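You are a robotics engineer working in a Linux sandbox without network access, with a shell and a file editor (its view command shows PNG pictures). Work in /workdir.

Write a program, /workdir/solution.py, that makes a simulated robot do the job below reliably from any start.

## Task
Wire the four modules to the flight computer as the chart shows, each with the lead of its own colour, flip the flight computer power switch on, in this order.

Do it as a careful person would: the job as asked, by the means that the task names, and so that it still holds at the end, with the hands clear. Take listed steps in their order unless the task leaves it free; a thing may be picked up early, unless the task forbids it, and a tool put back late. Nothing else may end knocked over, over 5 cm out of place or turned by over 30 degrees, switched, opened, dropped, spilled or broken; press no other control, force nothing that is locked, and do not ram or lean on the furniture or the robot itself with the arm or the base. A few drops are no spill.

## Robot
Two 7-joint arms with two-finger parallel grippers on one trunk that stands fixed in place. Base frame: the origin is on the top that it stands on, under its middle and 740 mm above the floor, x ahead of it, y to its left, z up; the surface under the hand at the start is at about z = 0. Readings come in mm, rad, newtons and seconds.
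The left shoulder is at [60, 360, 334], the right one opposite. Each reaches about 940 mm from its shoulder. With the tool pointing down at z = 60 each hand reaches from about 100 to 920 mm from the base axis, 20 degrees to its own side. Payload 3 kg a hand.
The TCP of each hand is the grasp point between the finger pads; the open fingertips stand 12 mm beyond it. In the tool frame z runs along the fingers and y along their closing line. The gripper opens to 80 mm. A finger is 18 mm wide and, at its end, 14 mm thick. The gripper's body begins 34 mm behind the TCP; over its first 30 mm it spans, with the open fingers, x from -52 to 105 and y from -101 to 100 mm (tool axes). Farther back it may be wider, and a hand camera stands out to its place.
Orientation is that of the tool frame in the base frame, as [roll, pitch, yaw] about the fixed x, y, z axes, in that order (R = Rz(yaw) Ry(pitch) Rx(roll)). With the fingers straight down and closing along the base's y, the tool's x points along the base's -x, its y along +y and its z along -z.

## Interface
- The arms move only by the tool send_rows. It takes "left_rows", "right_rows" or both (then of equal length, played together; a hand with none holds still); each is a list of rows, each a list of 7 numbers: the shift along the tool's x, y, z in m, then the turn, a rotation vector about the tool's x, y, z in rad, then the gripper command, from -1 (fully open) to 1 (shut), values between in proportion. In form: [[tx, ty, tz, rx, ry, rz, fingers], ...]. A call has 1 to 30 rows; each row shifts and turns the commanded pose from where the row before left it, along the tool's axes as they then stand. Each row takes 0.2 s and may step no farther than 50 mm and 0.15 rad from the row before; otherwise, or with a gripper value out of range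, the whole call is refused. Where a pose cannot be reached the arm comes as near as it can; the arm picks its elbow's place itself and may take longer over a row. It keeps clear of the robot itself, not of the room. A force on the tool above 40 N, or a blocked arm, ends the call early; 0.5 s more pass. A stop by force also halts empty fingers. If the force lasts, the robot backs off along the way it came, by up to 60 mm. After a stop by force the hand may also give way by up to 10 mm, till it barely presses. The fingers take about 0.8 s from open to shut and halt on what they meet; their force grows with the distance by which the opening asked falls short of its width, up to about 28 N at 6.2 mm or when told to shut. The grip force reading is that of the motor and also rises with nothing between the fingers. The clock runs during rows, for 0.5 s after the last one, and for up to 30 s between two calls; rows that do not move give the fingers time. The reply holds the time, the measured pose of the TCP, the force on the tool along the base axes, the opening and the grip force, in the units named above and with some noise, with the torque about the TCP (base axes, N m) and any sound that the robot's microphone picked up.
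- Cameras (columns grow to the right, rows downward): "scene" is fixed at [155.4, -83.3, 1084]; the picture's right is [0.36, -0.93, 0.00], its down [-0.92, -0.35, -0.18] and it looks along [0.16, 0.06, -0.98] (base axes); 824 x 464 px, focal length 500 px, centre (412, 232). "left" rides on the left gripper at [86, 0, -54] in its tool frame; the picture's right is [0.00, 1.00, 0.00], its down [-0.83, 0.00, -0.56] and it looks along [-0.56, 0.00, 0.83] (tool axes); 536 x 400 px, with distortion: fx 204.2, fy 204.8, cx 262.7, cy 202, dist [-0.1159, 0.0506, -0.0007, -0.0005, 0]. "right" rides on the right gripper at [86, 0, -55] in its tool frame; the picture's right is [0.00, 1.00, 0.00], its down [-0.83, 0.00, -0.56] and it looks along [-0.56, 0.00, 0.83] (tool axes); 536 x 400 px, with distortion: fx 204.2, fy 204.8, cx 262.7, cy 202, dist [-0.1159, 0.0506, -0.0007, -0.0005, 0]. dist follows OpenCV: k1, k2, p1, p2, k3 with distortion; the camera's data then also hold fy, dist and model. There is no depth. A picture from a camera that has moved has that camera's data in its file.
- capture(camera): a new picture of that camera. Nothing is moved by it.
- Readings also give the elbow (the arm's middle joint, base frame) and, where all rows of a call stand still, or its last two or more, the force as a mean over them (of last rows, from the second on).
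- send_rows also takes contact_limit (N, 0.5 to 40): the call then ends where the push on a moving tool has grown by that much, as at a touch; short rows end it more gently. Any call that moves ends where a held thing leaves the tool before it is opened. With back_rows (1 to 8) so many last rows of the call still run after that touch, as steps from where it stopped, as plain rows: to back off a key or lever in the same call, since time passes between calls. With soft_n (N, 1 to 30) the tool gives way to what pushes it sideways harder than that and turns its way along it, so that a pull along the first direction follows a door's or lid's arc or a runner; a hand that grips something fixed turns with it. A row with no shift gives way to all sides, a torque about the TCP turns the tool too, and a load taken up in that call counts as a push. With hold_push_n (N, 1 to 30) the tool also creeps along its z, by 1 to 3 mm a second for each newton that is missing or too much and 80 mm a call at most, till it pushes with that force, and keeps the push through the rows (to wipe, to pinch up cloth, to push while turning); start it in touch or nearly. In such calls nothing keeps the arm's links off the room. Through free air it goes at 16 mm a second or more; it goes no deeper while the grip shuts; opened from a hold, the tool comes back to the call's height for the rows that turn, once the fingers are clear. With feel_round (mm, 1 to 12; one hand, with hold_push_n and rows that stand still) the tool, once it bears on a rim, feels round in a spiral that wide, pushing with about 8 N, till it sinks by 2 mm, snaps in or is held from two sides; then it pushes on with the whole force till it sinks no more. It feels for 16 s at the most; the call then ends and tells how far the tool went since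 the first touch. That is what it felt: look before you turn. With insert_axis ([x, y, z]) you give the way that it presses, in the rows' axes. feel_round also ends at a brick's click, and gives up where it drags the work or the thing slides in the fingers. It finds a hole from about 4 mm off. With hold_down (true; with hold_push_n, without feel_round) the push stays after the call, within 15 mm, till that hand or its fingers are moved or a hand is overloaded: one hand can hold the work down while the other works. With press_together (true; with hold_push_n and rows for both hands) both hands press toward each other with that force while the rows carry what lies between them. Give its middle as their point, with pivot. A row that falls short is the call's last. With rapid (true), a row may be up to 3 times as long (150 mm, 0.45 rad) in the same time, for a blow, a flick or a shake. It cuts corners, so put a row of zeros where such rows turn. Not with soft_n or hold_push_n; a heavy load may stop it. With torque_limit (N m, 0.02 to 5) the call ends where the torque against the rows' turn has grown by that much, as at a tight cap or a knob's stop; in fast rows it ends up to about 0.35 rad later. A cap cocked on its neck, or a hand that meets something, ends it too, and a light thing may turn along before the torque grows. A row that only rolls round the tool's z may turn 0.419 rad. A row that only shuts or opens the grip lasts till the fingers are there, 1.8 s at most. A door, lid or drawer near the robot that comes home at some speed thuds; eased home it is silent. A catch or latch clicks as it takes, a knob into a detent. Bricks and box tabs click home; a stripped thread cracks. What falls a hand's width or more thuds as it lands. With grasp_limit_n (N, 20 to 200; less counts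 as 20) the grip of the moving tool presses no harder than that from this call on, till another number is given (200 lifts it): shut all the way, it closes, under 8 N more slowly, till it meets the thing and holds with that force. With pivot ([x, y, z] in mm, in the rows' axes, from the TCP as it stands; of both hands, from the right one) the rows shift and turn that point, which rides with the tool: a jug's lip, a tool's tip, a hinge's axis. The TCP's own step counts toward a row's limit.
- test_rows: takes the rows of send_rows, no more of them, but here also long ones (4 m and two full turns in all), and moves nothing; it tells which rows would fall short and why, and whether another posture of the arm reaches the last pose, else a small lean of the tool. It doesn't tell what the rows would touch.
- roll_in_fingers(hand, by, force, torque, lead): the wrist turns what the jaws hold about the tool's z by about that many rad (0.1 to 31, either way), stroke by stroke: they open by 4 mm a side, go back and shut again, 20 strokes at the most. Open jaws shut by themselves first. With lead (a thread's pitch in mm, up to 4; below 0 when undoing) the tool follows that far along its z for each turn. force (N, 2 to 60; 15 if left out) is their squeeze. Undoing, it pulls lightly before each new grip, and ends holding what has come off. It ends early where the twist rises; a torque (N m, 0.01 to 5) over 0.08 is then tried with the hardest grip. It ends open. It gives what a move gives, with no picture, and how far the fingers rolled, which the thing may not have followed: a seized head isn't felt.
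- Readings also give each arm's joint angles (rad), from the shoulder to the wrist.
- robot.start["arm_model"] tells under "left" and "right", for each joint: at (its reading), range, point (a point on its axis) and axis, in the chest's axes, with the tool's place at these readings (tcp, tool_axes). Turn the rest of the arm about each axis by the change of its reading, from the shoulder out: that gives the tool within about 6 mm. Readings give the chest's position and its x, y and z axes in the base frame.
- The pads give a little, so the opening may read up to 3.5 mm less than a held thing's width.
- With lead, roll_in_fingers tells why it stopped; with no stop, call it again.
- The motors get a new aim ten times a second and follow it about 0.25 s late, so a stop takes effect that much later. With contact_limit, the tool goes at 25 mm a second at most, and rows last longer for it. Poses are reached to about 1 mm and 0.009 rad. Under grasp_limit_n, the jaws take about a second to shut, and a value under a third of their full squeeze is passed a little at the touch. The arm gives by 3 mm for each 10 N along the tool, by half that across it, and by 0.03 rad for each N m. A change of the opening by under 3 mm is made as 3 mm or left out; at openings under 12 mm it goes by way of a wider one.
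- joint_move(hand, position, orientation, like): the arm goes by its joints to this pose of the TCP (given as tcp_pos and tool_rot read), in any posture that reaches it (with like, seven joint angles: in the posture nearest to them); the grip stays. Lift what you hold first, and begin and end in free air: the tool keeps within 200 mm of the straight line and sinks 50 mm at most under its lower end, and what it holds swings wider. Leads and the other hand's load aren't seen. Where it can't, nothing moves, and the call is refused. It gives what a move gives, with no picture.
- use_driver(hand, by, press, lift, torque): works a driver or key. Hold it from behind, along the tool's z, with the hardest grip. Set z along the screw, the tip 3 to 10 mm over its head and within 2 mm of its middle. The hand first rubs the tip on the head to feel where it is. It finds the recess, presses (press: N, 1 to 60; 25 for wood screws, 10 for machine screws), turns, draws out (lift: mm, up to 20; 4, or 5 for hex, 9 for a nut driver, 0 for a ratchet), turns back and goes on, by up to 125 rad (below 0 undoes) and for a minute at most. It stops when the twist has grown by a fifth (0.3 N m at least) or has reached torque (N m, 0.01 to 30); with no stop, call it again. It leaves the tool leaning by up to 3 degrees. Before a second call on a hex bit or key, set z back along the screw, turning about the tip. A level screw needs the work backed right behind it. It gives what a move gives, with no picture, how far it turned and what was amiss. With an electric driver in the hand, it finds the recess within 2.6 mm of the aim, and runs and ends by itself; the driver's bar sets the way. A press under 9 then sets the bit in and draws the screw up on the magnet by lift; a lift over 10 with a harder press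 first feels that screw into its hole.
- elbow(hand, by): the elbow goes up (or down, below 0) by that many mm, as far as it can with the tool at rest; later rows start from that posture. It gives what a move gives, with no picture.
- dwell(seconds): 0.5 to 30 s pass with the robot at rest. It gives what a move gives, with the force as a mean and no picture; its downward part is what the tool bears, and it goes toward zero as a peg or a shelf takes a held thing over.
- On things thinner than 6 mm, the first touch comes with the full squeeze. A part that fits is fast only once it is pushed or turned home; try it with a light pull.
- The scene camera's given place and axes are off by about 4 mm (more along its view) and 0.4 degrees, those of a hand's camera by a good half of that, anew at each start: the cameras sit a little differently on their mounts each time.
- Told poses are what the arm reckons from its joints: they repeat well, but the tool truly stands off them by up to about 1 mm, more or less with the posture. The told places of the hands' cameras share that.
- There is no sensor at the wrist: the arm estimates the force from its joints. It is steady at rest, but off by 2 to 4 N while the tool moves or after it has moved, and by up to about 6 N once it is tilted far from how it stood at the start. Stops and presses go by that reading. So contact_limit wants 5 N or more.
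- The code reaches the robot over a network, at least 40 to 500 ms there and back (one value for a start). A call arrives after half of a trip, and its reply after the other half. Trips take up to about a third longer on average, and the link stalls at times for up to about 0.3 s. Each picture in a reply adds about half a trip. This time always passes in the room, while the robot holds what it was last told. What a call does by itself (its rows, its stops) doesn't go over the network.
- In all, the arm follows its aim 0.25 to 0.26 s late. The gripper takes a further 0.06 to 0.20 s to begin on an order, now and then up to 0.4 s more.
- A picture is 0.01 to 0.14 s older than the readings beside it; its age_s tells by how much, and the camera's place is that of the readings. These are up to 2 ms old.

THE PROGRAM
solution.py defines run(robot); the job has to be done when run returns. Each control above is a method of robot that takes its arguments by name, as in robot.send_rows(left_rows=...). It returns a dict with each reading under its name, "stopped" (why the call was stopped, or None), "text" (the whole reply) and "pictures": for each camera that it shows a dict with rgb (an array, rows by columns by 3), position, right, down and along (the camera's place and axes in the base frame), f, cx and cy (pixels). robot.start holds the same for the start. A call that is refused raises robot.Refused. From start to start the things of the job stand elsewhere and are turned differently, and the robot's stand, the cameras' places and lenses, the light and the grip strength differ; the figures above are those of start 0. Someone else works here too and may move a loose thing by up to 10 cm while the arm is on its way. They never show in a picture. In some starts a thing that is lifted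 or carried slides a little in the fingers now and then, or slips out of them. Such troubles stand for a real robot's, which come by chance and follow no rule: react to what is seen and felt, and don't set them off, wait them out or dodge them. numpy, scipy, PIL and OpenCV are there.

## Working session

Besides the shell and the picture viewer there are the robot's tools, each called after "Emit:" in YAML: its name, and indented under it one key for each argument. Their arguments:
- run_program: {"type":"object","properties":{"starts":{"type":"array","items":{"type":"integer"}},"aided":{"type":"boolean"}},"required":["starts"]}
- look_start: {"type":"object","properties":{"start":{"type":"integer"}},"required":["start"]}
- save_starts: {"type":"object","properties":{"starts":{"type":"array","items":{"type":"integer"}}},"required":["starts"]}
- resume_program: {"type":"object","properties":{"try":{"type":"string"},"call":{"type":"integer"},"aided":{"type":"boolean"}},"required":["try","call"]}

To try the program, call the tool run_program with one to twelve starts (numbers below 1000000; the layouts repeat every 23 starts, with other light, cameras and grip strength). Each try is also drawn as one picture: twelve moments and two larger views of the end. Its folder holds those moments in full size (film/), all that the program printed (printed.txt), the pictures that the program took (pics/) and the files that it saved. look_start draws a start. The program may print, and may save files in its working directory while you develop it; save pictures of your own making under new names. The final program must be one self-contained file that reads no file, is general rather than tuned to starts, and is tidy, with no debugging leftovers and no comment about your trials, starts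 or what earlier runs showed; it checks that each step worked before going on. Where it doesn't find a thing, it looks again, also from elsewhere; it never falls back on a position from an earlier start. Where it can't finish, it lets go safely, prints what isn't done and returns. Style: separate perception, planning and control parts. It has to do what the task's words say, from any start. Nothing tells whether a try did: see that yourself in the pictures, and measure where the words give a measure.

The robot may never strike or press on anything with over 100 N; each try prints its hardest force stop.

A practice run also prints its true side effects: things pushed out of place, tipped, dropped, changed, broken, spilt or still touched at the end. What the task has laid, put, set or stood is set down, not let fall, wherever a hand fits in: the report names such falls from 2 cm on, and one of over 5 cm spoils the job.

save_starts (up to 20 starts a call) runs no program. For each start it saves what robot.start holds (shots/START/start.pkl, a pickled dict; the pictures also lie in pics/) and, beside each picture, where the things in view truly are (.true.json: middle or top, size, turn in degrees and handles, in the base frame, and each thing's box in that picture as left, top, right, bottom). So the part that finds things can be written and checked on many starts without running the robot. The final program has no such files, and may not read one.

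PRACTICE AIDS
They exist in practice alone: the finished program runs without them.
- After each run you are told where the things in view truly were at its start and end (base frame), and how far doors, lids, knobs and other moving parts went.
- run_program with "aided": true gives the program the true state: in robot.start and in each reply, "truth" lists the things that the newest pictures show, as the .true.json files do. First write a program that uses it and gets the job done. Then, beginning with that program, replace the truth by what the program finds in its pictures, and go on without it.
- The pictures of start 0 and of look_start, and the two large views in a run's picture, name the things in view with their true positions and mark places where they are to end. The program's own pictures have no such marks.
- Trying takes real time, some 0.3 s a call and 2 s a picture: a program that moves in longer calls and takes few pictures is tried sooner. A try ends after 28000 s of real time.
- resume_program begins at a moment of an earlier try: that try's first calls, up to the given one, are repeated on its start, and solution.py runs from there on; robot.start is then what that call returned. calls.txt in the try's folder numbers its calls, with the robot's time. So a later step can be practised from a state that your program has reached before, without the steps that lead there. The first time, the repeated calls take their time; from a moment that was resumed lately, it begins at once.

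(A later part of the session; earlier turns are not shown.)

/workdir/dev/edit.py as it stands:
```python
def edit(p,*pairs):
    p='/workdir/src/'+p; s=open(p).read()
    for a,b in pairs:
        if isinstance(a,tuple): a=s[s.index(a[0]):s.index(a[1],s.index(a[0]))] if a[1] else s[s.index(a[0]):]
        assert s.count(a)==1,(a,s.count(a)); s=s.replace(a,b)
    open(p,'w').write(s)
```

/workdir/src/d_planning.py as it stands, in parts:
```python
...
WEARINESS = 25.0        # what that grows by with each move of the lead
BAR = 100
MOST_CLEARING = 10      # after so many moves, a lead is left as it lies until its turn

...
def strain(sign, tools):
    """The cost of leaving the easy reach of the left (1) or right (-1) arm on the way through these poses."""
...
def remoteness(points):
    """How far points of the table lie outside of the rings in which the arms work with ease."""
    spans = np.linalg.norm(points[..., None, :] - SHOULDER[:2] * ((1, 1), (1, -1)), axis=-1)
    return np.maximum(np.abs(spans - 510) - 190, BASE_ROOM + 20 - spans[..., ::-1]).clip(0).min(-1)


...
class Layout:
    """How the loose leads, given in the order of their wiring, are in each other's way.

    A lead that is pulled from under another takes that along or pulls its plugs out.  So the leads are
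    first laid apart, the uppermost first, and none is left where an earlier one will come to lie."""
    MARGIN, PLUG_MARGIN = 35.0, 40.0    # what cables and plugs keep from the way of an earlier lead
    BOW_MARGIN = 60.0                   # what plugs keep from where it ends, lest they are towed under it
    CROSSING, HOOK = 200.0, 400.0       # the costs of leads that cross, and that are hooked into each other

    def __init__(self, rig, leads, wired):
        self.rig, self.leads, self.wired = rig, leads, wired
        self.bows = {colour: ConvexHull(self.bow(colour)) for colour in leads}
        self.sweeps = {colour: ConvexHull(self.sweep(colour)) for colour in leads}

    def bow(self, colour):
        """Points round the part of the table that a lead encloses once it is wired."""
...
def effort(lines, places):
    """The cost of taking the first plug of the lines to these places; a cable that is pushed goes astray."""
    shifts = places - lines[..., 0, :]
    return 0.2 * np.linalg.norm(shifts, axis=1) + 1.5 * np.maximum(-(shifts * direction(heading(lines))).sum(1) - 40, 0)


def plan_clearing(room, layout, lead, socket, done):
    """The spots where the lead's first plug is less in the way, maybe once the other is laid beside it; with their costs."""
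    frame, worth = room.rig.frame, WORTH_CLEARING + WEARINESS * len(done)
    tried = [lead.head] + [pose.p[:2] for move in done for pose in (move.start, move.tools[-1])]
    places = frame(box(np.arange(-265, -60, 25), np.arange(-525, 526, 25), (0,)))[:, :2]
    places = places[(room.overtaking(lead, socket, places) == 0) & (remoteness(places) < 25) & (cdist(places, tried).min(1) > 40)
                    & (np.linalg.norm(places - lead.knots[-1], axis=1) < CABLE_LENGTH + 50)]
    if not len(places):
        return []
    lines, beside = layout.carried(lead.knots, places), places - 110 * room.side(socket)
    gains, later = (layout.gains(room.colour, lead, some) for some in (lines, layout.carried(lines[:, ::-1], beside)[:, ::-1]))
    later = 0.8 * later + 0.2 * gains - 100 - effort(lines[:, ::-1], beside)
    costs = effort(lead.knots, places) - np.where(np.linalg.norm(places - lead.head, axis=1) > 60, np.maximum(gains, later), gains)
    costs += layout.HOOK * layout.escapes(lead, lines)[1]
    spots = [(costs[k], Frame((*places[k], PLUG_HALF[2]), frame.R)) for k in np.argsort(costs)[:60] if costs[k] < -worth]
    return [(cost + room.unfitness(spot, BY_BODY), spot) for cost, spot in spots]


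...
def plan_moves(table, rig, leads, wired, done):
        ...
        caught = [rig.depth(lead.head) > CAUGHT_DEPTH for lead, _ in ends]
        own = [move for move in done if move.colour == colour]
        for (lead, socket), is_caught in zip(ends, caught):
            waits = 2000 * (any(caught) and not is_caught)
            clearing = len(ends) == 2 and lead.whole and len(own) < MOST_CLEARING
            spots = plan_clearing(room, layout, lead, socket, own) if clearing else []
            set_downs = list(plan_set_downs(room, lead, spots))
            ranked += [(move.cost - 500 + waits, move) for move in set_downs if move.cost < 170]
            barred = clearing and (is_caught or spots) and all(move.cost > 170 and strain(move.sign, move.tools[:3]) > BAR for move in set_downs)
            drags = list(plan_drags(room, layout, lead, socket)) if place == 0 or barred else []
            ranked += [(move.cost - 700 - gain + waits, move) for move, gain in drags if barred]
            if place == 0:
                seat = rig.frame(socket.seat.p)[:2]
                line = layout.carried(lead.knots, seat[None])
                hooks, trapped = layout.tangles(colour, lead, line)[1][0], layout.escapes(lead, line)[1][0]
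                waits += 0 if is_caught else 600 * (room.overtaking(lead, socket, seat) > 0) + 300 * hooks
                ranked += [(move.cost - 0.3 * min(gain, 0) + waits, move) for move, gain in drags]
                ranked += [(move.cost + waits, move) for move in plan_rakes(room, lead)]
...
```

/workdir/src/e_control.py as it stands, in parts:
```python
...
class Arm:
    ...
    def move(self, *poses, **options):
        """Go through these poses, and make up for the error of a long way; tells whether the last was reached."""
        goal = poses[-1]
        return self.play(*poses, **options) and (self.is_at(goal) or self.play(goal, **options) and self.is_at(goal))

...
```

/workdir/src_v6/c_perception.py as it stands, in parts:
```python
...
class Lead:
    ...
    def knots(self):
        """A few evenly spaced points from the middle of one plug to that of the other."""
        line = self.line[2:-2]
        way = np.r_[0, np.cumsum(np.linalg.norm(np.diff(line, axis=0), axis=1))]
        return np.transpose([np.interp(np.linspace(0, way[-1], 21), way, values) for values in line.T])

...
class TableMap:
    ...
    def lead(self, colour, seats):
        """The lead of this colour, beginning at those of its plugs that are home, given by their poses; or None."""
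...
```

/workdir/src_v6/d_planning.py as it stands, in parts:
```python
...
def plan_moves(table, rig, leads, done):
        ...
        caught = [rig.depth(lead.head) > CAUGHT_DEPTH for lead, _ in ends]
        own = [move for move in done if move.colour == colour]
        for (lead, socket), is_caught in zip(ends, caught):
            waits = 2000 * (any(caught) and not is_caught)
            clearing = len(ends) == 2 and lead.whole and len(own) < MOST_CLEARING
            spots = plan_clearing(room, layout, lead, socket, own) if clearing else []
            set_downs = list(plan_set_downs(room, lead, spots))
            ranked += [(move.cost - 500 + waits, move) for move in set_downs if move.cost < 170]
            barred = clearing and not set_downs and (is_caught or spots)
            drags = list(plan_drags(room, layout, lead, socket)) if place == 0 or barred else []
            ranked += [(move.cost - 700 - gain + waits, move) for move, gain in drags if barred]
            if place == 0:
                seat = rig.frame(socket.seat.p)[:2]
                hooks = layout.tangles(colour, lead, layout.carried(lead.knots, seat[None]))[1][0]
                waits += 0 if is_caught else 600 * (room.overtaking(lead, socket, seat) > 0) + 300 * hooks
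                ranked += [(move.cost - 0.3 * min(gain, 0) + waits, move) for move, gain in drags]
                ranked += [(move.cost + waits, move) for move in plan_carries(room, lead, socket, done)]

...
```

View /workdir/v/a.png

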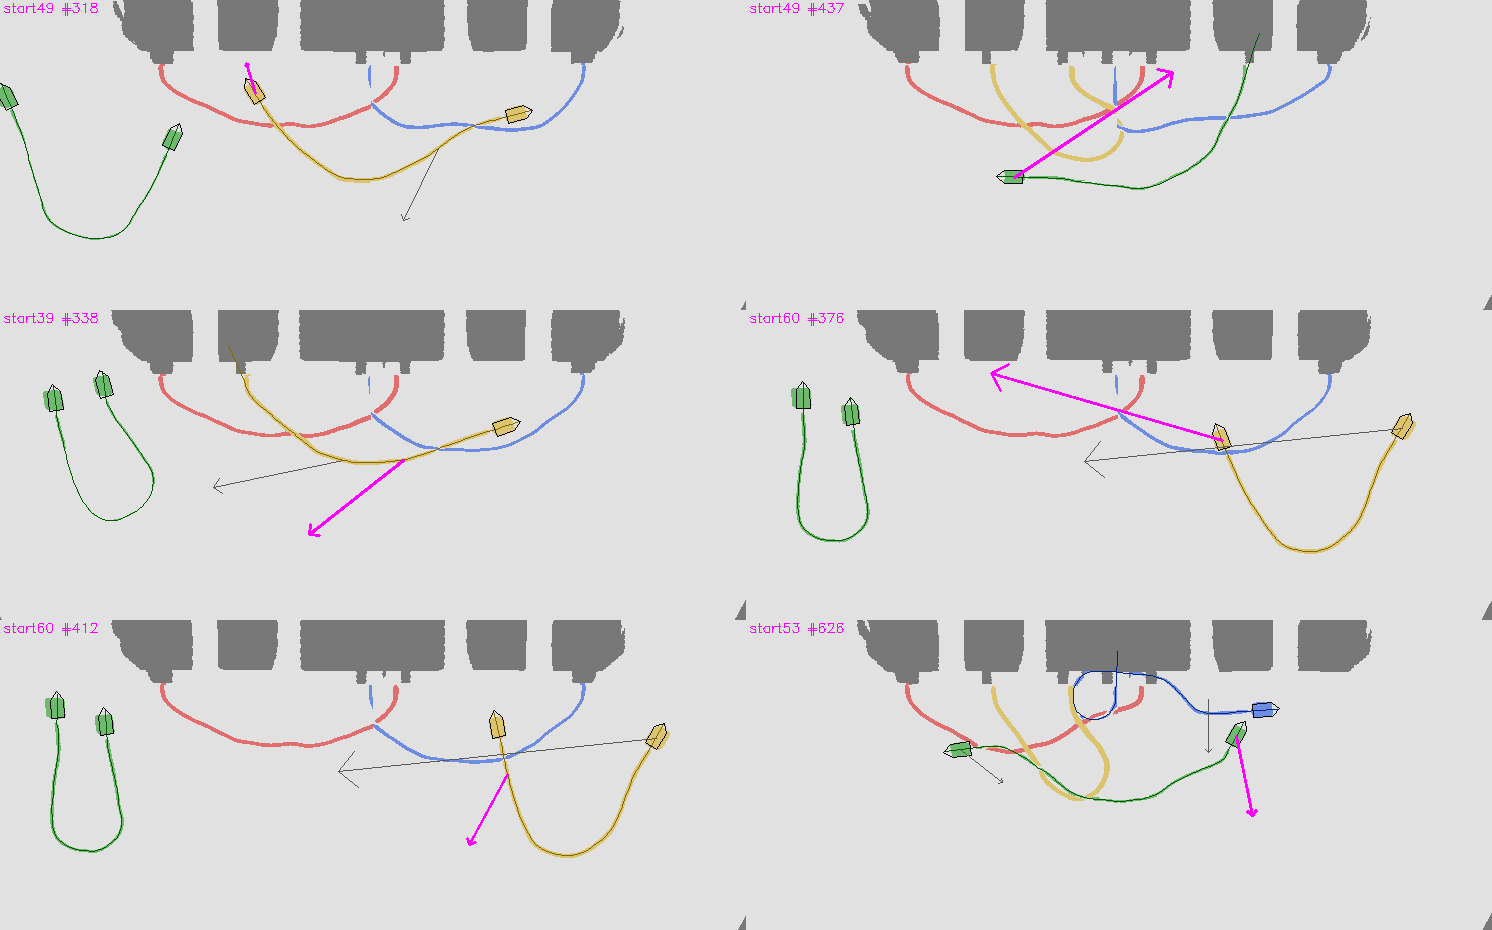

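```bash
cd /workdir && python3 dev/sim.py -v 17
```

```text
(no output)
```

View /workdir/v/a.png

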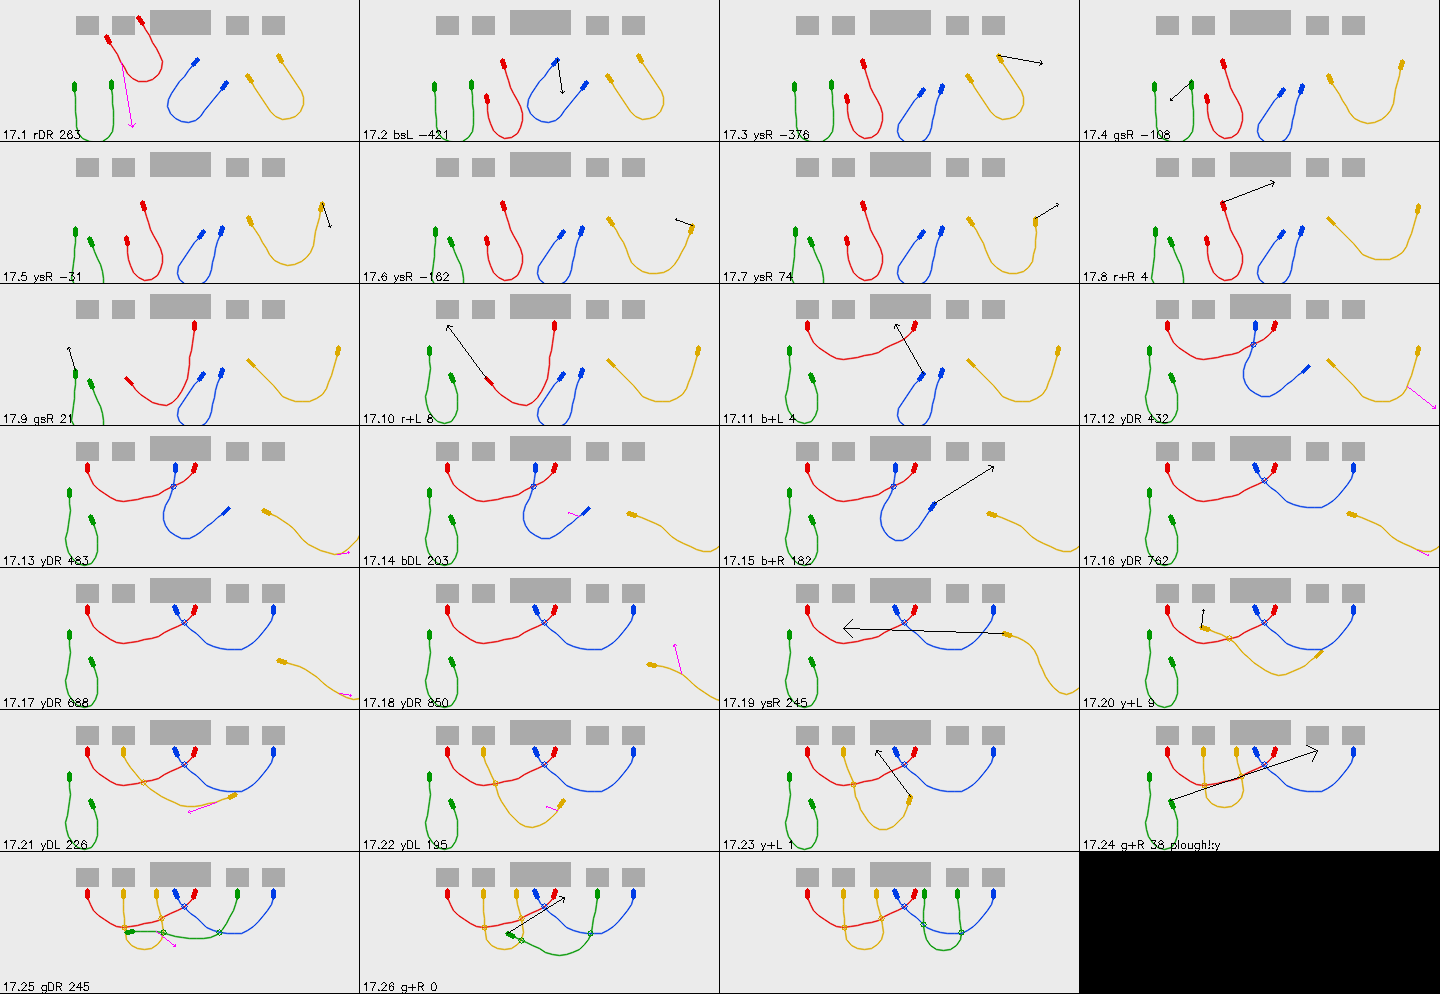

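```bash
cd /workdir && cat > /tmp/e5.py <<'EOF'
exec(open('/workdir/dev/edit.py').read())
edit('d_planning.py',
('''            barred = clearing and (is_caught or spots) and all(move.cost > 170 and strain(move.sign, move.tools[:3]) > BAR for move in set_downs)
''','''            barred = clearing and not set_downs and (is_caught or spots)
'''),
('BAR = 100\n',''),
('''- 100 - effort(lines[:, ::-1], beside)
''','''- 100 - effort(lines[:, ::-1], beside) - 8 * remoteness(lead.knots[-1])
'''))
EOF
python3 /tmp/e5.py; ./build.sh; (timeout 570 python3 dev/sim.py $(seq 0 22) -x 'Layout.CROSSING=300;Layout.HOOK=500' 2>&1 | tail -30)
```

```text
0: 16 gs gD bs ys yD r+ r+ b+ b+ ys~ y+ yD y+ g+~ gs g+ 30s
1: 17 bs gs gs yD ys ys r+ r+ b+ b+ ys~ y+ yD y+ g+~ gs g+ 32s
2: 16 ys bs gs gs r+~ r+ ys ys b+~ yD(UNDER!:b) b+ y+ y+ g+~ gs g+ 30s
3: 16 bD~ yD gD gs bs ys r+ r+ b+ b+ g+ gs~ g+ ys~ y+ y+ 34s
4: 16 bD gs gs ys bs r+ r+ b+ yD b+ y+ y+ gs~ g+ gD g+ 29s
5: 18 yD gs gs yD rs rs bs gs ys r+ r+ b+ b+ ys~ y+ y+ g+~ g+ 36s
6: 17 gD bs ys ys r+ r+ gs b+ b+ ys~ y+ yD y+ g+~ gD gs g+ 33s
7: 18 bD(CLASP:g) ys ys bs rs gs gs gs r+ rs r+ b+ b+ ys~ y+ y+ g+~ g+ 39s
8: 18 yD bD(CLASP:r) yD bD gs yD~ ys yD r+ r+ b+ ys b+ y+ y+ g+~ gs g+ 40s
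9: 17 gs gD bs~ ys r+ rs r+ ys b+~ ys b+ y+ y+ gs~ g+ gD g+ 30s
10: 12 gs gD ys r+ r+ b+ b+ y+~ yD y+ g+~ g+ 23s
11: 20 bs~ rs gs yD~ ys ys r+ r+ b+ bD yD gs b+ gD g+ gs g+ y+~ yD y+ 36s
12: 14 bD gs ys r+ r+ b+ ys b+ y+ y+ g+~ gD gs g+ 22s
13: 14 bD ys rs gs~ gD r+ r+ b+ b+ ys~ y+ y+ g+~ g+ 27s
14: 17 yD gs bs rs rs~ gs bs~ ys r+ r+ b+ b+ y+ yD y+ g+~ g+ 35s
15: 19 ys~ bs ys gs rs bs bs gs ys r+ r+ b+ b+ g+ g+ ys~ y+ yD y+ 37s
16: 16 bs ys ys gD gs gs r+ r+ b+ b+ ys~ y+ y+ g+~ gs g+ 27s
17: 17 rD bs ys gs r+ gs r+ b+ bD bD b+ ys(UNDER!:b) y+ y+ g+~ gs g+ 25s
18: 18 bs gs ys ys gs gs r+ r+ b+ b+ yD ys~ y+ yD y+ g+~ gs g+ 29s
19: 19 yD bs rs gs gD bs~ ys(UNDER:b) bs ys yD r+ r+ b+ b+ y+ y+ g+~ gs g+ 40s
20: 18 yD rD bs bs ys yD gs r+ r+ b+ b+ y+ yD y+ gs~ g+ gD g+ 27s
21: 19 yD gs rs gs ys bs yD ys r+~ r+ b+ bD b+ g+ g+ ys~ y+ yD y+ 36s
22: 16 bs gD gs gs ys ys r+ r+ b+ b+ y+ y+ gs~ g+ gD g+ 30s
Layout.CROSSING=300;Layout.HOOK=500 moves 388 max 20 {'UNDER:': 1, 'UNDER!': 2, 'CLASP': 2, '~': 47, 'D ': 54, 'NONE': 0}
```

```bash
cd /workdir && sed -i 's/CROSSING, HOOK = 200.0, 400.0/CROSSING, HOOK = 300.0, 500.0/' src/d_planning.py && ./build.sh && rm -rf src_v7 && cp -r src src_v7 && python3 -m pyflakes solution.py 2>/dev/null | head
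```

```text
(no output)
```

Emit:
run_program:
  starts: [99,122,106,63,72,62,71,74,69,61,65,67]
  aided: true

```text
start 99: the program ran to its end; ended at 2300 s after 1214 calls; force stops 0; side effects: rig red plug lidar is still touched; rig yellow lead is still touched; picture: runs/026_start99/film.png
truly, at the start (base frame, mm): data lead middle [211.0, 156.0, 5.0]; plug middle [337.0, 211.0, 7.0], turned -93.0 degrees; plug middle [331.0, 87.0, 7.0], turned -91.0 degrees; data lead middle [256.0, -223.0, 3.0]; plug middle [386.0, -178.0, 7.0], turned -98.0 degrees; plug middle [369.0, -301.0, 7.0], turned -98.0 degrees; data lead middle [268.0, 203.0, 3.0]; plug middle [372.0, 311.0, 7.0], turned -68.0 degrees; plug middle [387.0, 192.0, 7.0], turned -61.0 degrees; data lead middle [289.0, 69.0, 3.0]; plug middle [427.0, 63.0, 7.0], turned -117.0 degrees; plug middle [366.0, -44.0, 7.0], turned -120.0 degrees; flight computer power switch middle [497.0, -20.0, 72.0], turned to -0.0 degrees (shut 0.0, open 50.0); wiring chart middle [624.0, 50.0, 171.0], turned -90.0 degrees; brushless motor middle [756.0, 232.0, 178.0], turned 110.0 degrees; brushless motor middle [764.0, 312.0, 178.0], turned 70.0 degrees
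truly, at the end (base frame, mm): data lead middle [288.0, 46.0, 6.0]; plug middle [364.0, 154.0, 7.0], turned -75.0 degrees; plug middle [440.0, 2.0, 24.0], turned -90.0 degrees; data lead middle [319.0, 189.0, 9.0]; plug middle [440.0, 240.0, 24.0], turned -90.0 degrees; plug middle [440.0, 130.0, 23.0], turned -90.0 degrees; data lead middle [320.0, -73.0, 11.0]; plug middle [440.0, -30.0, 25.0], turned -91.0 degrees; plug middle [440.0, -141.0, 24.0], turned -88.0 degrees; data lead middle [348.0, -102.0, 12.0]; plug middle [439.0, 63.0, 24.0], turned -82.0 degrees; plug middle [440.0, -260.0, 24.0], turned -91.0 degrees; flight computer power switch middle [497.0, -20.0, 72.0], turned to -0.0 degrees (shut 0.0, open 50.0); wiring chart middle [624.0, 50.0, 171.0], turned -90.0 degrees; brushless motor middle [756.0, 232.0, 178.0], turned 110.0 degrees
truly, parts that move: flight computer power switch turns from 0 (shut) to 50 (open) degrees: -0 at the start, -0 to -0 on the way, -0 at the end
CRASH in play
    self.reply = self.robot.send_rows(**{f'{self.side}_rows': rows[first:first + 30]}, **options)
                 ~~~~~~~~~~~~~~~~~~~~^^^^^^^^^^^^^^^^^^^^^^^^^^^^^^^^^^^^^^^^^^^^^^^^^^^^^^^^^^^^
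  File "solution.py", line 1758, in call
    if (r.get('time_s') or 0) > _CAP: raise SystemExit('time cap')
                                      ^^^^^^^^^^^^^^^^^^^^^^^^^^^^
SystemExit: time cap

start 122: the program ran to its end; ended at 1919 s after 909 calls; force stops 0; side effects: none; picture: runs/026_start122/film.png
truly, at the start (base frame, mm): data lead middle [211.0, 156.0, 5.0]; plug middle [337.0, 211.0, 7.0], turned -93.0 degrees; plug middle [331.0, 87.0, 7.0], turned -91.0 degrees; data lead middle [256.0, -223.0, 3.0]; plug middle [386.0, -178.0, 7.0], turned -98.0 degrees; plug middle [369.0, -301.0, 7.0], turned -98.0 degrees; data lead middle [268.0, 203.0, 3.0]; plug middle [372.0, 311.0, 7.0], turned -68.0 degrees; plug middle [387.0, 192.0, 7.0], turned -61.0 degrees; data lead middle [289.0, 69.0, 3.0]; plug middle [427.0, 63.0, 7.0], turned -117.0 degrees; plug middle [366.0, -44.0, 7.0], turned -120.0 degrees; flight computer power switch middle [497.0, -20.0, 72.0], turned to -0.0 degrees (shut 0.0, open 50.0); wiring chart middle [624.0, 50.0, 171.0], turned -90.0 degrees; brushless motor middle [756.0, 232.0, 178.0], turned 110.0 degrees; brushless motor middle [764.0, 312.0, 178.0], turned 70.0 degrees
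truly, at the end (base frame, mm): data lead middle [363.0, 180.0, 9.0]; plug middle [440.0, 360.0, 24.0], turned -90.0 degrees; plug middle [440.0, 2.0, 24.0], turned -90.0 degrees; data lead middle [319.0, 178.0, 10.0]; plug middle [441.0, 240.0, 24.0], turned -90.0 degrees; plug middle [440.0, 130.0, 24.0], turned -90.0 degrees; data lead middle [318.0, -80.0, 11.0]; plug middle [440.0, -30.0, 25.0], turned -91.0 degrees; plug middle [440.0, -140.0, 25.0], turned -90.0 degrees; data lead middle [350.0, -93.0, 9.0]; plug middle [440.0, 66.0, 24.0], turned -90.0 degrees; plug middle [441.0, -260.0, 24.0], turned -90.0 degrees; flight computer power switch middle [513.0, -20.0, 72.0], turned to 49.9 degrees (shut 0.0, open 50.0)
truly, parts that move: flight computer power switch turns from 0 (shut) to 50 (open) degrees: -0 at the start, -0 to 49.9 on the way, 49.9 at the end
Done: all leads are wired and the power is on.

start 106: the program ran to its end; ended at 982 s after 482 calls; force stops 0; side effects: none; picture: runs/026_start106/film.png
truly, at the start (base frame, mm): data lead middle [275.0, 117.0, 4.0]; plug middle [384.0, 193.0, 7.0], turned -84.0 degrees; plug middle [410.0, 72.0, 7.0], turned -84.0 degrees; data lead middle [285.0, -207.0, 4.0]; plug middle [420.0, -235.0, 7.0], turned -125.0 degrees; plug middle [342.0, -332.0, 7.0], turned -130.0 degrees; data lead middle [250.0, 246.0, 4.0]; plug middle [338.0, 359.0, 7.0], turned -63.0 degrees; plug middle [379.0, 244.0, 7.0], turned -59.0 degrees; data lead middle [270.0, -154.0, 3.0]; plug middle [347.0, -39.0, 7.0], turned -62.0 degrees; plug middle [407.0, -149.0, 7.0], turned -61.0 degrees; flight computer power switch middle [497.0, -70.0, 72.0], turned to -0.0 degrees (shut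 0.0, open 50.0); wiring chart middle [624.0, 0.0, 171.0], turned -90.0 degrees; brushless motor middle [756.0, 182.0, 178.0], turned 110.0 degrees; brushless motor middle [764.0, 262.0, 178.0], turned 70.0 degrees
truly, at the end (base frame, mm): data lead middle [360.0, 131.0, 10.0]; plug middle [440.0, 309.0, 24.0], turned -88.0 degrees; plug middle [440.0, -47.0, 25.0], turned -93.0 degrees; data lead middle [318.0, 130.0, 10.0]; plug middle [440.0, 190.0, 24.0], turned -90.0 degrees; plug middle [440.0, 80.0, 25.0], turned -90.0 degrees; data lead middle [318.0, -129.0, 11.0]; plug middle [440.0, -80.0, 25.0], turned -90.0 degrees; plug middle [440.0, -190.0, 24.0], turned -90.0 degrees; data lead middle [349.0, -145.0, 10.0]; plug middle [440.0, 16.0, 24.0], turned -90.0 degrees; plug middle [440.0, -310.0, 24.0], turned -90.0 degrees; flight computer power switch middle [513.0, -70.0, 72.0], turned to 49.9 degrees (shut 0.0, open 50.0)
truly, parts that move: flight computer power switch turns from 0 (shut) to 50 (open) degrees: -0 at the start, -0 to 49.9 on the way, 49.9 at the end
Done: all leads are wired and the power is on.

start 63: the program ran to its end; ended at 975 s after 573 calls; force stops 0; side effects: none; picture: runs/026_start63/film.png
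truly, at the start (base frame, mm): data lead middle [374.0, 32.0, 3.0]; plug middle [449.0, 148.0, 7.0], turned -60.0 degrees; plug middle [512.0, 41.0, 7.0], turned -60.0 degrees; data lead middle [249.0, -440.0, 3.0]; plug middle [317.0, -321.0, 7.0], turned -57.0 degrees; plug middle [386.0, -424.0, 7.0], turned -57.0 degrees; data lead middle [172.0, 186.0, 3.0]; plug middle [292.0, 254.0, 7.0], turned -87.0 degrees; plug middle [298.0, 130.0, 7.0], turned -87.0 degrees; data lead middle [237.0, -131.0, 3.0]; plug middle [372.0, -158.0, 7.0], turned -128.0 degrees; plug middle [295.0, -256.0, 7.0], turned -128.0 degrees; flight computer power switch middle [497.0, -170.0, 72.0], turned to -0.0 degrees (shut 0.0, open 50.0); wiring chart middle [624.0, -100.0, 171.0], turned -90.0 degrees; brushless motor middle [764.0, 162.0, 178.0], turned 70.0 degrees
truly, at the end (base frame, mm): data lead middle [362.0, 30.0, 9.0]; plug middle [440.0, 210.0, 24.0], turned -90.0 degrees; plug middle [440.0, -148.0, 24.0], turned -90.0 degrees; data lead middle [319.0, 27.0, 10.0]; plug middle [440.0, 90.0, 24.0], turned -90.0 degrees; plug middle [441.0, -20.0, 24.0], turned -90.0 degrees; data lead middle [318.0, -238.0, 11.0]; plug middle [440.0, -180.0, 25.0], turned -90.0 degrees; plug middle [440.0, -290.0, 24.0], turned -90.0 degrees; data lead middle [349.0, -245.0, 10.0]; plug middle [440.0, -84.0, 24.0], turned -90.0 degrees; plug middle [440.0, -410.0, 24.0], turned -90.0 degrees; flight computer power switch middle [513.0, -170.0, 72.0], turned to 49.9 degrees (shut 0.0, open 50.0)
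truly, parts that move: flight computer power switch turns from 0 (shut) to 50 (open) degrees: -0 at the start, -0 to 49.9 on the way, 49.9 at the end
Done: all leads are wired and the power is on.

start 72: the program ran to its end; ended at 1157 s after 673 calls; force stops 0; side effects: none; picture: runs/026_start72/film.png
truly, at the start (base frame, mm): data lead middle [172.0, -97.0, 3.0]; plug middle [249.0, 17.0, 7.0], turned -60.0 degrees; plug middle [310.0, -91.0, 7.0], turned -60.0 degrees; data lead middle [342.0, -347.0, 3.0]; plug middle [445.0, -256.0, 7.0], turned -75.0 degrees; plug middle [477.0, -376.0, 7.0], turned -75.0 degrees; data lead middle [282.0, 328.0, 3.0]; plug middle [418.0, 304.0, 7.0], turned -127.0 degrees; plug middle [344.0, 205.0, 7.0], turned -127.0 degrees; data lead middle [301.0, -26.0, 4.0]; plug middle [430.0, -6.0, 7.0], turned -113.0 degrees; plug middle [381.0, -120.0, 7.0], turned -113.0 degrees; flight computer power switch middle [497.0, -70.0, 72.0], turned to -0.0 degrees (shut 0.0, open 50.0); brushless motor middle [756.0, 182.0, 178.0], turned 110.0 degrees; wiring chart middle [624.0, 0.0, 171.0], turned -90.0 degrees; brushless motor middle [764.0, 262.0, 178.0], turned 70.0 degrees
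truly, at the end (base frame, mm): data lead middle [363.0, 130.0, 9.0]; plug middle [440.0, 310.0, 24.0], turned -90.0 degrees; plug middle [440.0, -48.0, 24.0], turned -90.0 degrees; data lead middle [318.0, 133.0, 9.0]; plug middle [440.0, 190.0, 24.0], turned -90.0 degrees; plug middle [440.0, 80.0, 24.0], turned -90.0 degrees; data lead middle [318.0, -135.0, 11.0]; plug middle [440.0, -80.0, 25.0], turned -90.0 degrees; plug middle [441.0, -190.0, 24.0], turned -90.0 degrees; data lead middle [355.0, -145.0, 9.0]; plug middle [440.0, 16.0, 24.0], turned -90.0 degrees; plug middle [440.0, -310.0, 24.0], turned -90.0 degrees; flight computer power switch middle [513.0, -70.0, 72.0], turned to 49.9 degrees (shut 0.0, open 50.0)
truly, parts that move: flight computer power switch turns from 0 (shut) to 50 (open) degrees: -0 at the start, -0 to 49.9 on the way, 49.9 at the end
Done: all leads are wired and the power is on.

start 62: the program ran to its end; ended at 1116 s after 585 calls; force stops 0; side effects: none; picture: runs/026_start62/film.png
truly, at the start (base frame, mm): data lead middle [210.0, 87.0, 3.0]; plug middle [319.0, 177.0, 7.0], turned -75.0 degrees; plug middle [340.0, 55.0, 7.0], turned -75.0 degrees; data lead middle [256.0, -326.0, 3.0]; plug middle [331.0, -210.0, 7.0], turned -60.0 degrees; plug middle [394.0, -318.0, 7.0], turned -60.0 degrees; data lead middle [315.0, 248.0, 6.0]; plug middle [458.0, 256.0, 7.0], turned -121.0 degrees; plug middle [394.0, 149.0, 7.0], turned -121.0 degrees; data lead middle [211.0, -10.0, 5.0]; plug middle [335.0, -26.0, 7.0], turned -132.0 degrees; plug middle [286.0, -136.0, 7.0], turned -125.0 degrees; flight computer power switch middle [497.0, -70.0, 72.0], turned to -0.0 degrees (shut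 0.0, open 50.0); wiring chart middle [624.0, 0.0, 171.0], turned -90.0 degrees; brushless motor middle [764.0, 262.0, 178.0], turned 70.0 degrees; propeller middle [880.0, -210.0, 168.0], turned -2.0 degrees
truly, at the end (base frame, mm): data lead middle [362.0, 130.0, 9.0]; plug middle [440.0, 310.0, 24.0], turned -89.0 degrees; plug middle [440.0, -48.0, 24.0], turned -90.0 degrees; data lead middle [318.0, 132.0, 10.0]; plug middle [440.0, 190.0, 24.0], turned -90.0 degrees; plug middle [440.0, 80.0, 24.0], turned -90.0 degrees; data lead middle [321.0, -153.0, 13.0]; plug middle [440.0, -80.0, 24.0], turned -90.0 degrees; plug middle [440.0, -190.0, 24.0], turned -90.0 degrees; data lead middle [349.0, -145.0, 10.0]; plug middle [440.0, 16.0, 24.0], turned -90.0 degrees; plug middle [440.0, -310.0, 24.0], turned -90.0 degrees; flight computer power switch middle [513.0, -70.0, 72.0], turned to 49.9 degrees (shut 0.0, open 50.0)
truly, parts that move: flight computer power switch turns from 0 (shut) to 50 (open) degrees: -0 at the start, -0 to 49.9 on the way, 49.9 at the end
Done: all leads are wired and the power is on.

start 71: the program ran to its end; ended at 926 s after 484 calls; force stops 0; side effects: none; picture: runs/026_start71/film.png
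truly, at the start (base frame, mm): data lead middle [219.0, 45.0, 3.0]; plug middle [320.0, 139.0, 7.0], turned -74.0 degrees; plug middle [354.0, 20.0, 7.0], turned -74.0 degrees; data lead middle [173.0, -168.0, 4.0]; plug middle [300.0, -114.0, 7.0], turned -93.0 degrees; plug middle [292.0, -237.0, 7.0], turned -94.0 degrees; data lead middle [282.0, 249.0, 3.0]; plug middle [416.0, 279.0, 7.0], turned -104.0 degrees; plug middle [385.0, 158.0, 7.0], turned -104.0 degrees; data lead middle [252.0, -112.0, 3.0]; plug middle [371.0, -43.0, 7.0], turned -87.0 degrees; plug middle [378.0, -167.0, 7.0], turned -87.0 degrees; flight computer power switch middle [497.0, -70.0, 72.0], turned to -0.0 degrees (shut 0.0, open 50.0); propeller middle [880.0, -210.0, 168.0], turned -2.0 degrees; propeller middle [880.0, -150.0, 168.0], turned 3.0 degrees; brushless motor middle [764.0, 262.0, 178.0], turned 70.0 degrees
truly, at the end (base frame, mm): data lead middle [363.0, 130.0, 9.0]; plug middle [440.0, 310.0, 24.0], turned -90.0 degrees; plug middle [440.0, -48.0, 24.0], turned -90.0 degrees; data lead middle [319.0, 127.0, 10.0]; plug middle [440.0, 190.0, 24.0], turned -90.0 degrees; plug middle [440.0, 80.0, 24.0], turned -90.0 degrees; data lead middle [318.0, -137.0, 11.0]; plug middle [440.0, -80.0, 25.0], turned -90.0 degrees; plug middle [440.0, -190.0, 24.0], turned -90.0 degrees; data lead middle [349.0, -147.0, 10.0]; plug middle [440.0, 16.0, 24.0], turned -90.0 degrees; plug middle [440.0, -310.0, 24.0], turned -90.0 degrees; flight computer power switch middle [513.0, -70.0, 72.0], turned to 49.9 degrees (shut 0.0, open 50.0)
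truly, parts that move: flight computer power switch turns from 0 (shut) to 50 (open) degrees: -0 at the start, -0 to 49.9 on the way, 49.9 at the end
Done: all leads are wired and the power is on.

start 74: the program ran to its end; ended at 962 s after 571 calls; force stops 0; side effects: none; picture: runs/026_start74/film.png
truly, at the start (base frame, mm): data lead middle [207.0, 36.0, 4.0]; plug middle [343.0, 58.0, 7.0], turned -107.0 degrees; plug middle [306.0, -60.0, 7.0], turned -108.0 degrees; data lead middle [361.0, -348.0, 3.0]; plug middle [466.0, -258.0, 7.0], turned -76.0 degrees; plug middle [496.0, -379.0, 7.0], turned -76.0 degrees; data lead middle [267.0, 206.0, 3.0]; plug middle [376.0, 291.0, 7.0], turned -79.0 degrees; plug middle [400.0, 169.0, 7.0], turned -79.0 degrees; data lead middle [206.0, -71.0, 3.0]; plug middle [329.0, -10.0, 7.0], turned -90.0 degrees; plug middle [328.0, -134.0, 7.0], turned -90.0 degrees; flight computer power switch middle [497.0, -70.0, 72.0], turned to -0.0 degrees (shut 0.0, open 50.0); brushless motor middle [756.0, 182.0, 178.0], turned 110.0 degrees; brushless motor middle [764.0, 262.0, 178.0], turned 70.0 degrees; wiring chart middle [624.0, 0.0, 171.0], turned -90.0 degrees
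truly, at the end (base frame, mm): data lead middle [363.0, 131.0, 9.0]; plug middle [441.0, 310.0, 24.0], turned -90.0 degrees; plug middle [440.0, -48.0, 24.0], turned -90.0 degrees; data lead middle [318.0, 132.0, 10.0]; plug middle [440.0, 190.0, 24.0], turned -90.0 degrees; plug middle [441.0, 80.0, 24.0], turned -90.0 degrees; data lead middle [318.0, -136.0, 11.0]; plug middle [440.0, -80.0, 25.0], turned -90.0 degrees; plug middle [441.0, -190.0, 24.0], turned -90.0 degrees; data lead middle [349.0, -146.0, 10.0]; plug middle [441.0, 16.0, 24.0], turned -90.0 degrees; plug middle [440.0, -310.0, 24.0], turned -90.0 degrees; flight computer power switch middle [513.0, -70.0, 72.0], turned to 49.9 degrees (shut 0.0, open 50.0)
truly, parts that move: flight computer power switch turns from 0 (shut) to 50 (open) degrees: -0 at the start, -0 to 49.9 on the way, 49.9 at the end
Done: all leads are wired and the power is on.

start 69: the program ran to its end; ended at 847 s after 523 calls; force stops 0; side effects: none; picture: runs/026_start69/film.png
truly, at the start (base frame, mm): data lead middle [273.0, 69.0, 4.0]; plug middle [398.0, 128.0, 7.0], turned -92.0 degrees; plug middle [393.0, 2.0, 7.0], turned -90.0 degrees; data lead middle [262.0, -246.0, 3.0]; plug middle [399.0, -238.0, 7.0], turned -114.0 degrees; plug middle [349.0, -352.0, 7.0], turned -114.0 degrees; data lead middle [271.0, 235.0, 3.0]; plug middle [375.0, 325.0, 7.0], turned -76.0 degrees; plug middle [405.0, 205.0, 7.0], turned -76.0 degrees; data lead middle [290.0, -62.0, 3.0]; plug middle [427.0, -52.0, 7.0], turned -105.0 degrees; plug middle [382.0, -161.0, 7.0], turned -114.0 degrees; flight computer power switch middle [497.0, -70.0, 72.0], turned to -0.0 degrees (shut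 0.0, open 50.0); brushless motor middle [756.0, 182.0, 178.0], turned 110.0 degrees; brushless motor middle [764.0, 262.0, 178.0], turned 70.0 degrees; propeller balancer test button middle [810.0, 18.0, 197.0], slid to -0.0 (shut 0.0, open 3.0)
truly, at the end (base frame, mm): data lead middle [362.0, 130.0, 9.0]; plug middle [441.0, 310.0, 24.0], turned -90.0 degrees; plug middle [440.0, -48.0, 24.0], turned -90.0 degrees; data lead middle [318.0, 133.0, 10.0]; plug middle [440.0, 190.0, 24.0], turned -90.0 degrees; plug middle [440.0, 80.0, 24.0], turned -90.0 degrees; data lead middle [317.0, -136.0, 11.0]; plug middle [440.0, -80.0, 25.0], turned -90.0 degrees; plug middle [439.0, -190.0, 24.0], turned -90.0 degrees; data lead middle [349.0, -147.0, 10.0]; plug middle [440.0, 16.0, 24.0], turned -90.0 degrees; plug middle [440.0, -310.0, 24.0], turned -90.0 degrees; flight computer power switch middle [513.0, -70.0, 72.0], turned to 49.9 degrees (shut 0.0, open 50.0)
truly, parts that move: flight computer power switch turns from 0 (shut) to 50 (open) degrees: -0 at the start, -0 to 49.9 on the way, 49.9 at the end; propeller balancer test button slides from 0 (shut) to 3 (open) mm: -0 at the start, -0 to -0 on the way, -0 at the end
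Done: all leads are wired and the power is on.

start 61: the program ran to its end; ended at 941 s after 527 calls; force stops 0; side effects: none; picture: runs/026_start61/film.png
truly, at the start (base frame, mm): data lead middle [287.0, 88.0, 3.0]; plug middle [414.0, 142.0, 7.0], turned -94.0 degrees; plug middle [406.0, 18.0, 7.0], turned -94.0 degrees; data lead middle [288.0, -203.0, 3.0]; plug middle [397.0, -108.0, 7.0], turned -82.0 degrees; plug middle [414.0, -231.0, 7.0], turned -82.0 degrees; data lead middle [212.0, 139.0, 4.0]; plug middle [322.0, 222.0, 7.0], turned -80.0 degrees; plug middle [344.0, 100.0, 7.0], turned -80.0 degrees; data lead middle [193.0, -70.0, 3.0]; plug middle [308.0, 6.0, 7.0], turned -83.0 degrees; plug middle [322.0, -118.0, 7.0], turned -83.0 degrees; flight computer power switch middle [497.0, -70.0, 72.0], turned to -0.0 degrees (shut 0.0, open 50.0); brushless motor middle [764.0, 262.0, 178.0], turned 70.0 degrees; brushless motor middle [756.0, 182.0, 178.0], turned 110.0 degrees; wiring chart middle [624.0, 0.0, 171.0], turned -90.0 degrees
truly, at the end (base frame, mm): data lead middle [362.0, 131.0, 9.0]; plug middle [440.0, 310.0, 24.0], turned -89.0 degrees; plug middle [440.0, -47.0, 24.0], turned -91.0 degrees; data lead middle [320.0, 116.0, 11.0]; plug middle [440.0, 190.0, 24.0], turned -90.0 degrees; plug middle [440.0, 80.0, 25.0], turned -90.0 degrees; data lead middle [318.0, -129.0, 11.0]; plug middle [440.0, -80.0, 25.0], turned -90.0 degrees; plug middle [440.0, -190.0, 24.0], turned -90.0 degrees; data lead middle [348.0, -147.0, 10.0]; plug middle [440.0, 16.0, 24.0], turned -89.0 degrees; plug middle [440.0, -310.0, 24.0], turned -90.0 degrees; flight computer power switch middle [513.0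, -70.0, 72.0], turned to 49.9 degrees (shut 0.0, open 50.0)
truly, parts that move: flight computer power switch turns from 0 (shut) to 50 (open) degrees: -0 at the start, -0 to 49.9 on the way, 49.9 at the end
Done: all leads are wired and the power is on.

start 65: the program ran to its end; ended at 1013 s after 611 calls; force stops 0; side effects: none; picture: runs/026_start65/film.png
truly, at the start (base frame, mm): data lead middle [203.0, 67.0, 4.0]; plug middle [332.0, 114.0, 7.0], turned -97.0 degrees; plug middle [318.0, -9.0, 7.0], turned -96.0 degrees; data lead middle [346.0, -258.0, 3.0]; plug middle [459.0, -180.0, 7.0], turned -82.0 degrees; plug middle [476.0, -303.0, 7.0], turned -82.0 degrees; data lead middle [319.0, 279.0, 3.0]; plug middle [444.0, 336.0, 7.0], turned -92.0 degrees; plug middle [439.0, 212.0, 7.0], turned -92.0 degrees; data lead middle [280.0, -37.0, 3.0]; plug middle [409.0, 9.0, 7.0], turned -97.0 degrees; plug middle [393.0, -114.0, 7.0], turned -97.0 degrees; flight computer power switch middle [497.0, -120.0, 72.0], turned to -0.0 degrees (shut 0.0, open 50.0); wiring chart middle [623.0, -63.0, 171.0], turned -90.0 degrees; brushless motor middle [764.0, 212.0, 178.0], turned 70.0 degrees; propeller middle [880.0, -260.0, 168.0], turned -2.0 degrees
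truly, at the end (base frame, mm): data lead middle [362.0, 80.0, 9.0]; plug middle [440.0, 259.0, 24.0], turned -89.0 degrees; plug middle [440.0, -98.0, 24.0], turned -90.0 degrees; data lead middle [318.0, 82.0, 10.0]; plug middle [440.0, 140.0, 24.0], turned -90.0 degrees; plug middle [440.0, 30.0, 24.0], turned -90.0 degrees; data lead middle [318.0, -187.0, 11.0]; plug middle [440.0, -130.0, 25.0], turned -90.0 degrees; plug middle [440.0, -240.0, 24.0], turned -90.0 degrees; data lead middle [349.0, -194.0, 10.0]; plug middle [440.0, -34.0, 24.0], turned -90.0 degrees; plug middle [440.0, -360.0, 24.0], turned -90.0 degrees; flight computer power switch middle [513.0, -120.0, 72.0], turned to 49.9 degrees (shut 0.0, open 50.0)
truly, parts that move: flight computer power switch turns from 0 (shut) to 50 (open) degrees: -0 at the start, -0 to 49.9 on the way, 49.9 at the end
Done: all leads are wired and the power is on.

start 67: the program ran to its end; ended at 1006 s after 566 calls; force stops 0; side effects: none; picture: runs/026_start67/film.png
truly, at the start (base frame, mm): data lead middle [279.0, 32.0, 3.0]; plug middle [398.0, 101.0, 7.0], turned -87.0 degrees; plug middle [405.0, -23.0, 7.0], turned -87.0 degrees; data lead middle [334.0, -260.0, 3.0]; plug middle [466.0, -220.0, 7.0], turned -100.0 degrees; plug middle [445.0, -342.0, 7.0], turned -100.0 degrees; data lead middle [167.0, 68.0, 4.0]; plug middle [291.0, 128.0, 7.0], turned -91.0 degrees; plug middle [289.0, 4.0, 7.0], turned -91.0 degrees; data lead middle [201.0, -188.0, 3.0]; plug middle [330.0, -141.0, 7.0], turned -97.0 degrees; plug middle [315.0, -264.0, 7.0], turned -97.0 degrees; flight computer power switch middle [497.0, -170.0, 72.0], turned to -0.0 degrees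 (shut 0.0, open 50.0); sanding stick middle [845.0, 5.0, 167.0], turned 3.0 degrees; wiring chart middle [624.0, -100.0, 171.0], turned -90.0 degrees; servo middle [870.0, 90.0, 179.0], turned -8.0 degrees
truly, at the end (base frame, mm): data lead middle [362.0, 30.0, 9.0]; plug middle [440.0, 210.0, 24.0], turned -90.0 degrees; plug middle [440.0, -148.0, 24.0], turned -90.0 degrees; data lead middle [318.0, 36.0, 10.0]; plug middle [440.0, 90.0, 24.0], turned -90.0 degrees; plug middle [440.0, -20.0, 24.0], turned -90.0 degrees; data lead middle [318.0, -227.0, 9.0]; plug middle [440.0, -180.0, 24.0], turned -90.0 degrees; plug middle [440.0, -290.0, 22.0], turned -91.0 degrees; data lead middle [348.0, -245.0, 10.0]; plug middle [440.0, -84.0, 24.0], turned -90.0 degrees; plug middle [441.0, -410.0, 24.0], turned -90.0 degrees; flight computer power switch middle [513.0, -170.0, 72.0], turned to 49.9 degrees (shut 0.0, open 50.0)
truly, parts that move: flight computer power switch turns from 0 (shut) to 50 (open) degrees: -0 at the start, -0 to 49.9 on the way, 49.9 at the end
Done: all leads are wired and the power is on.
```

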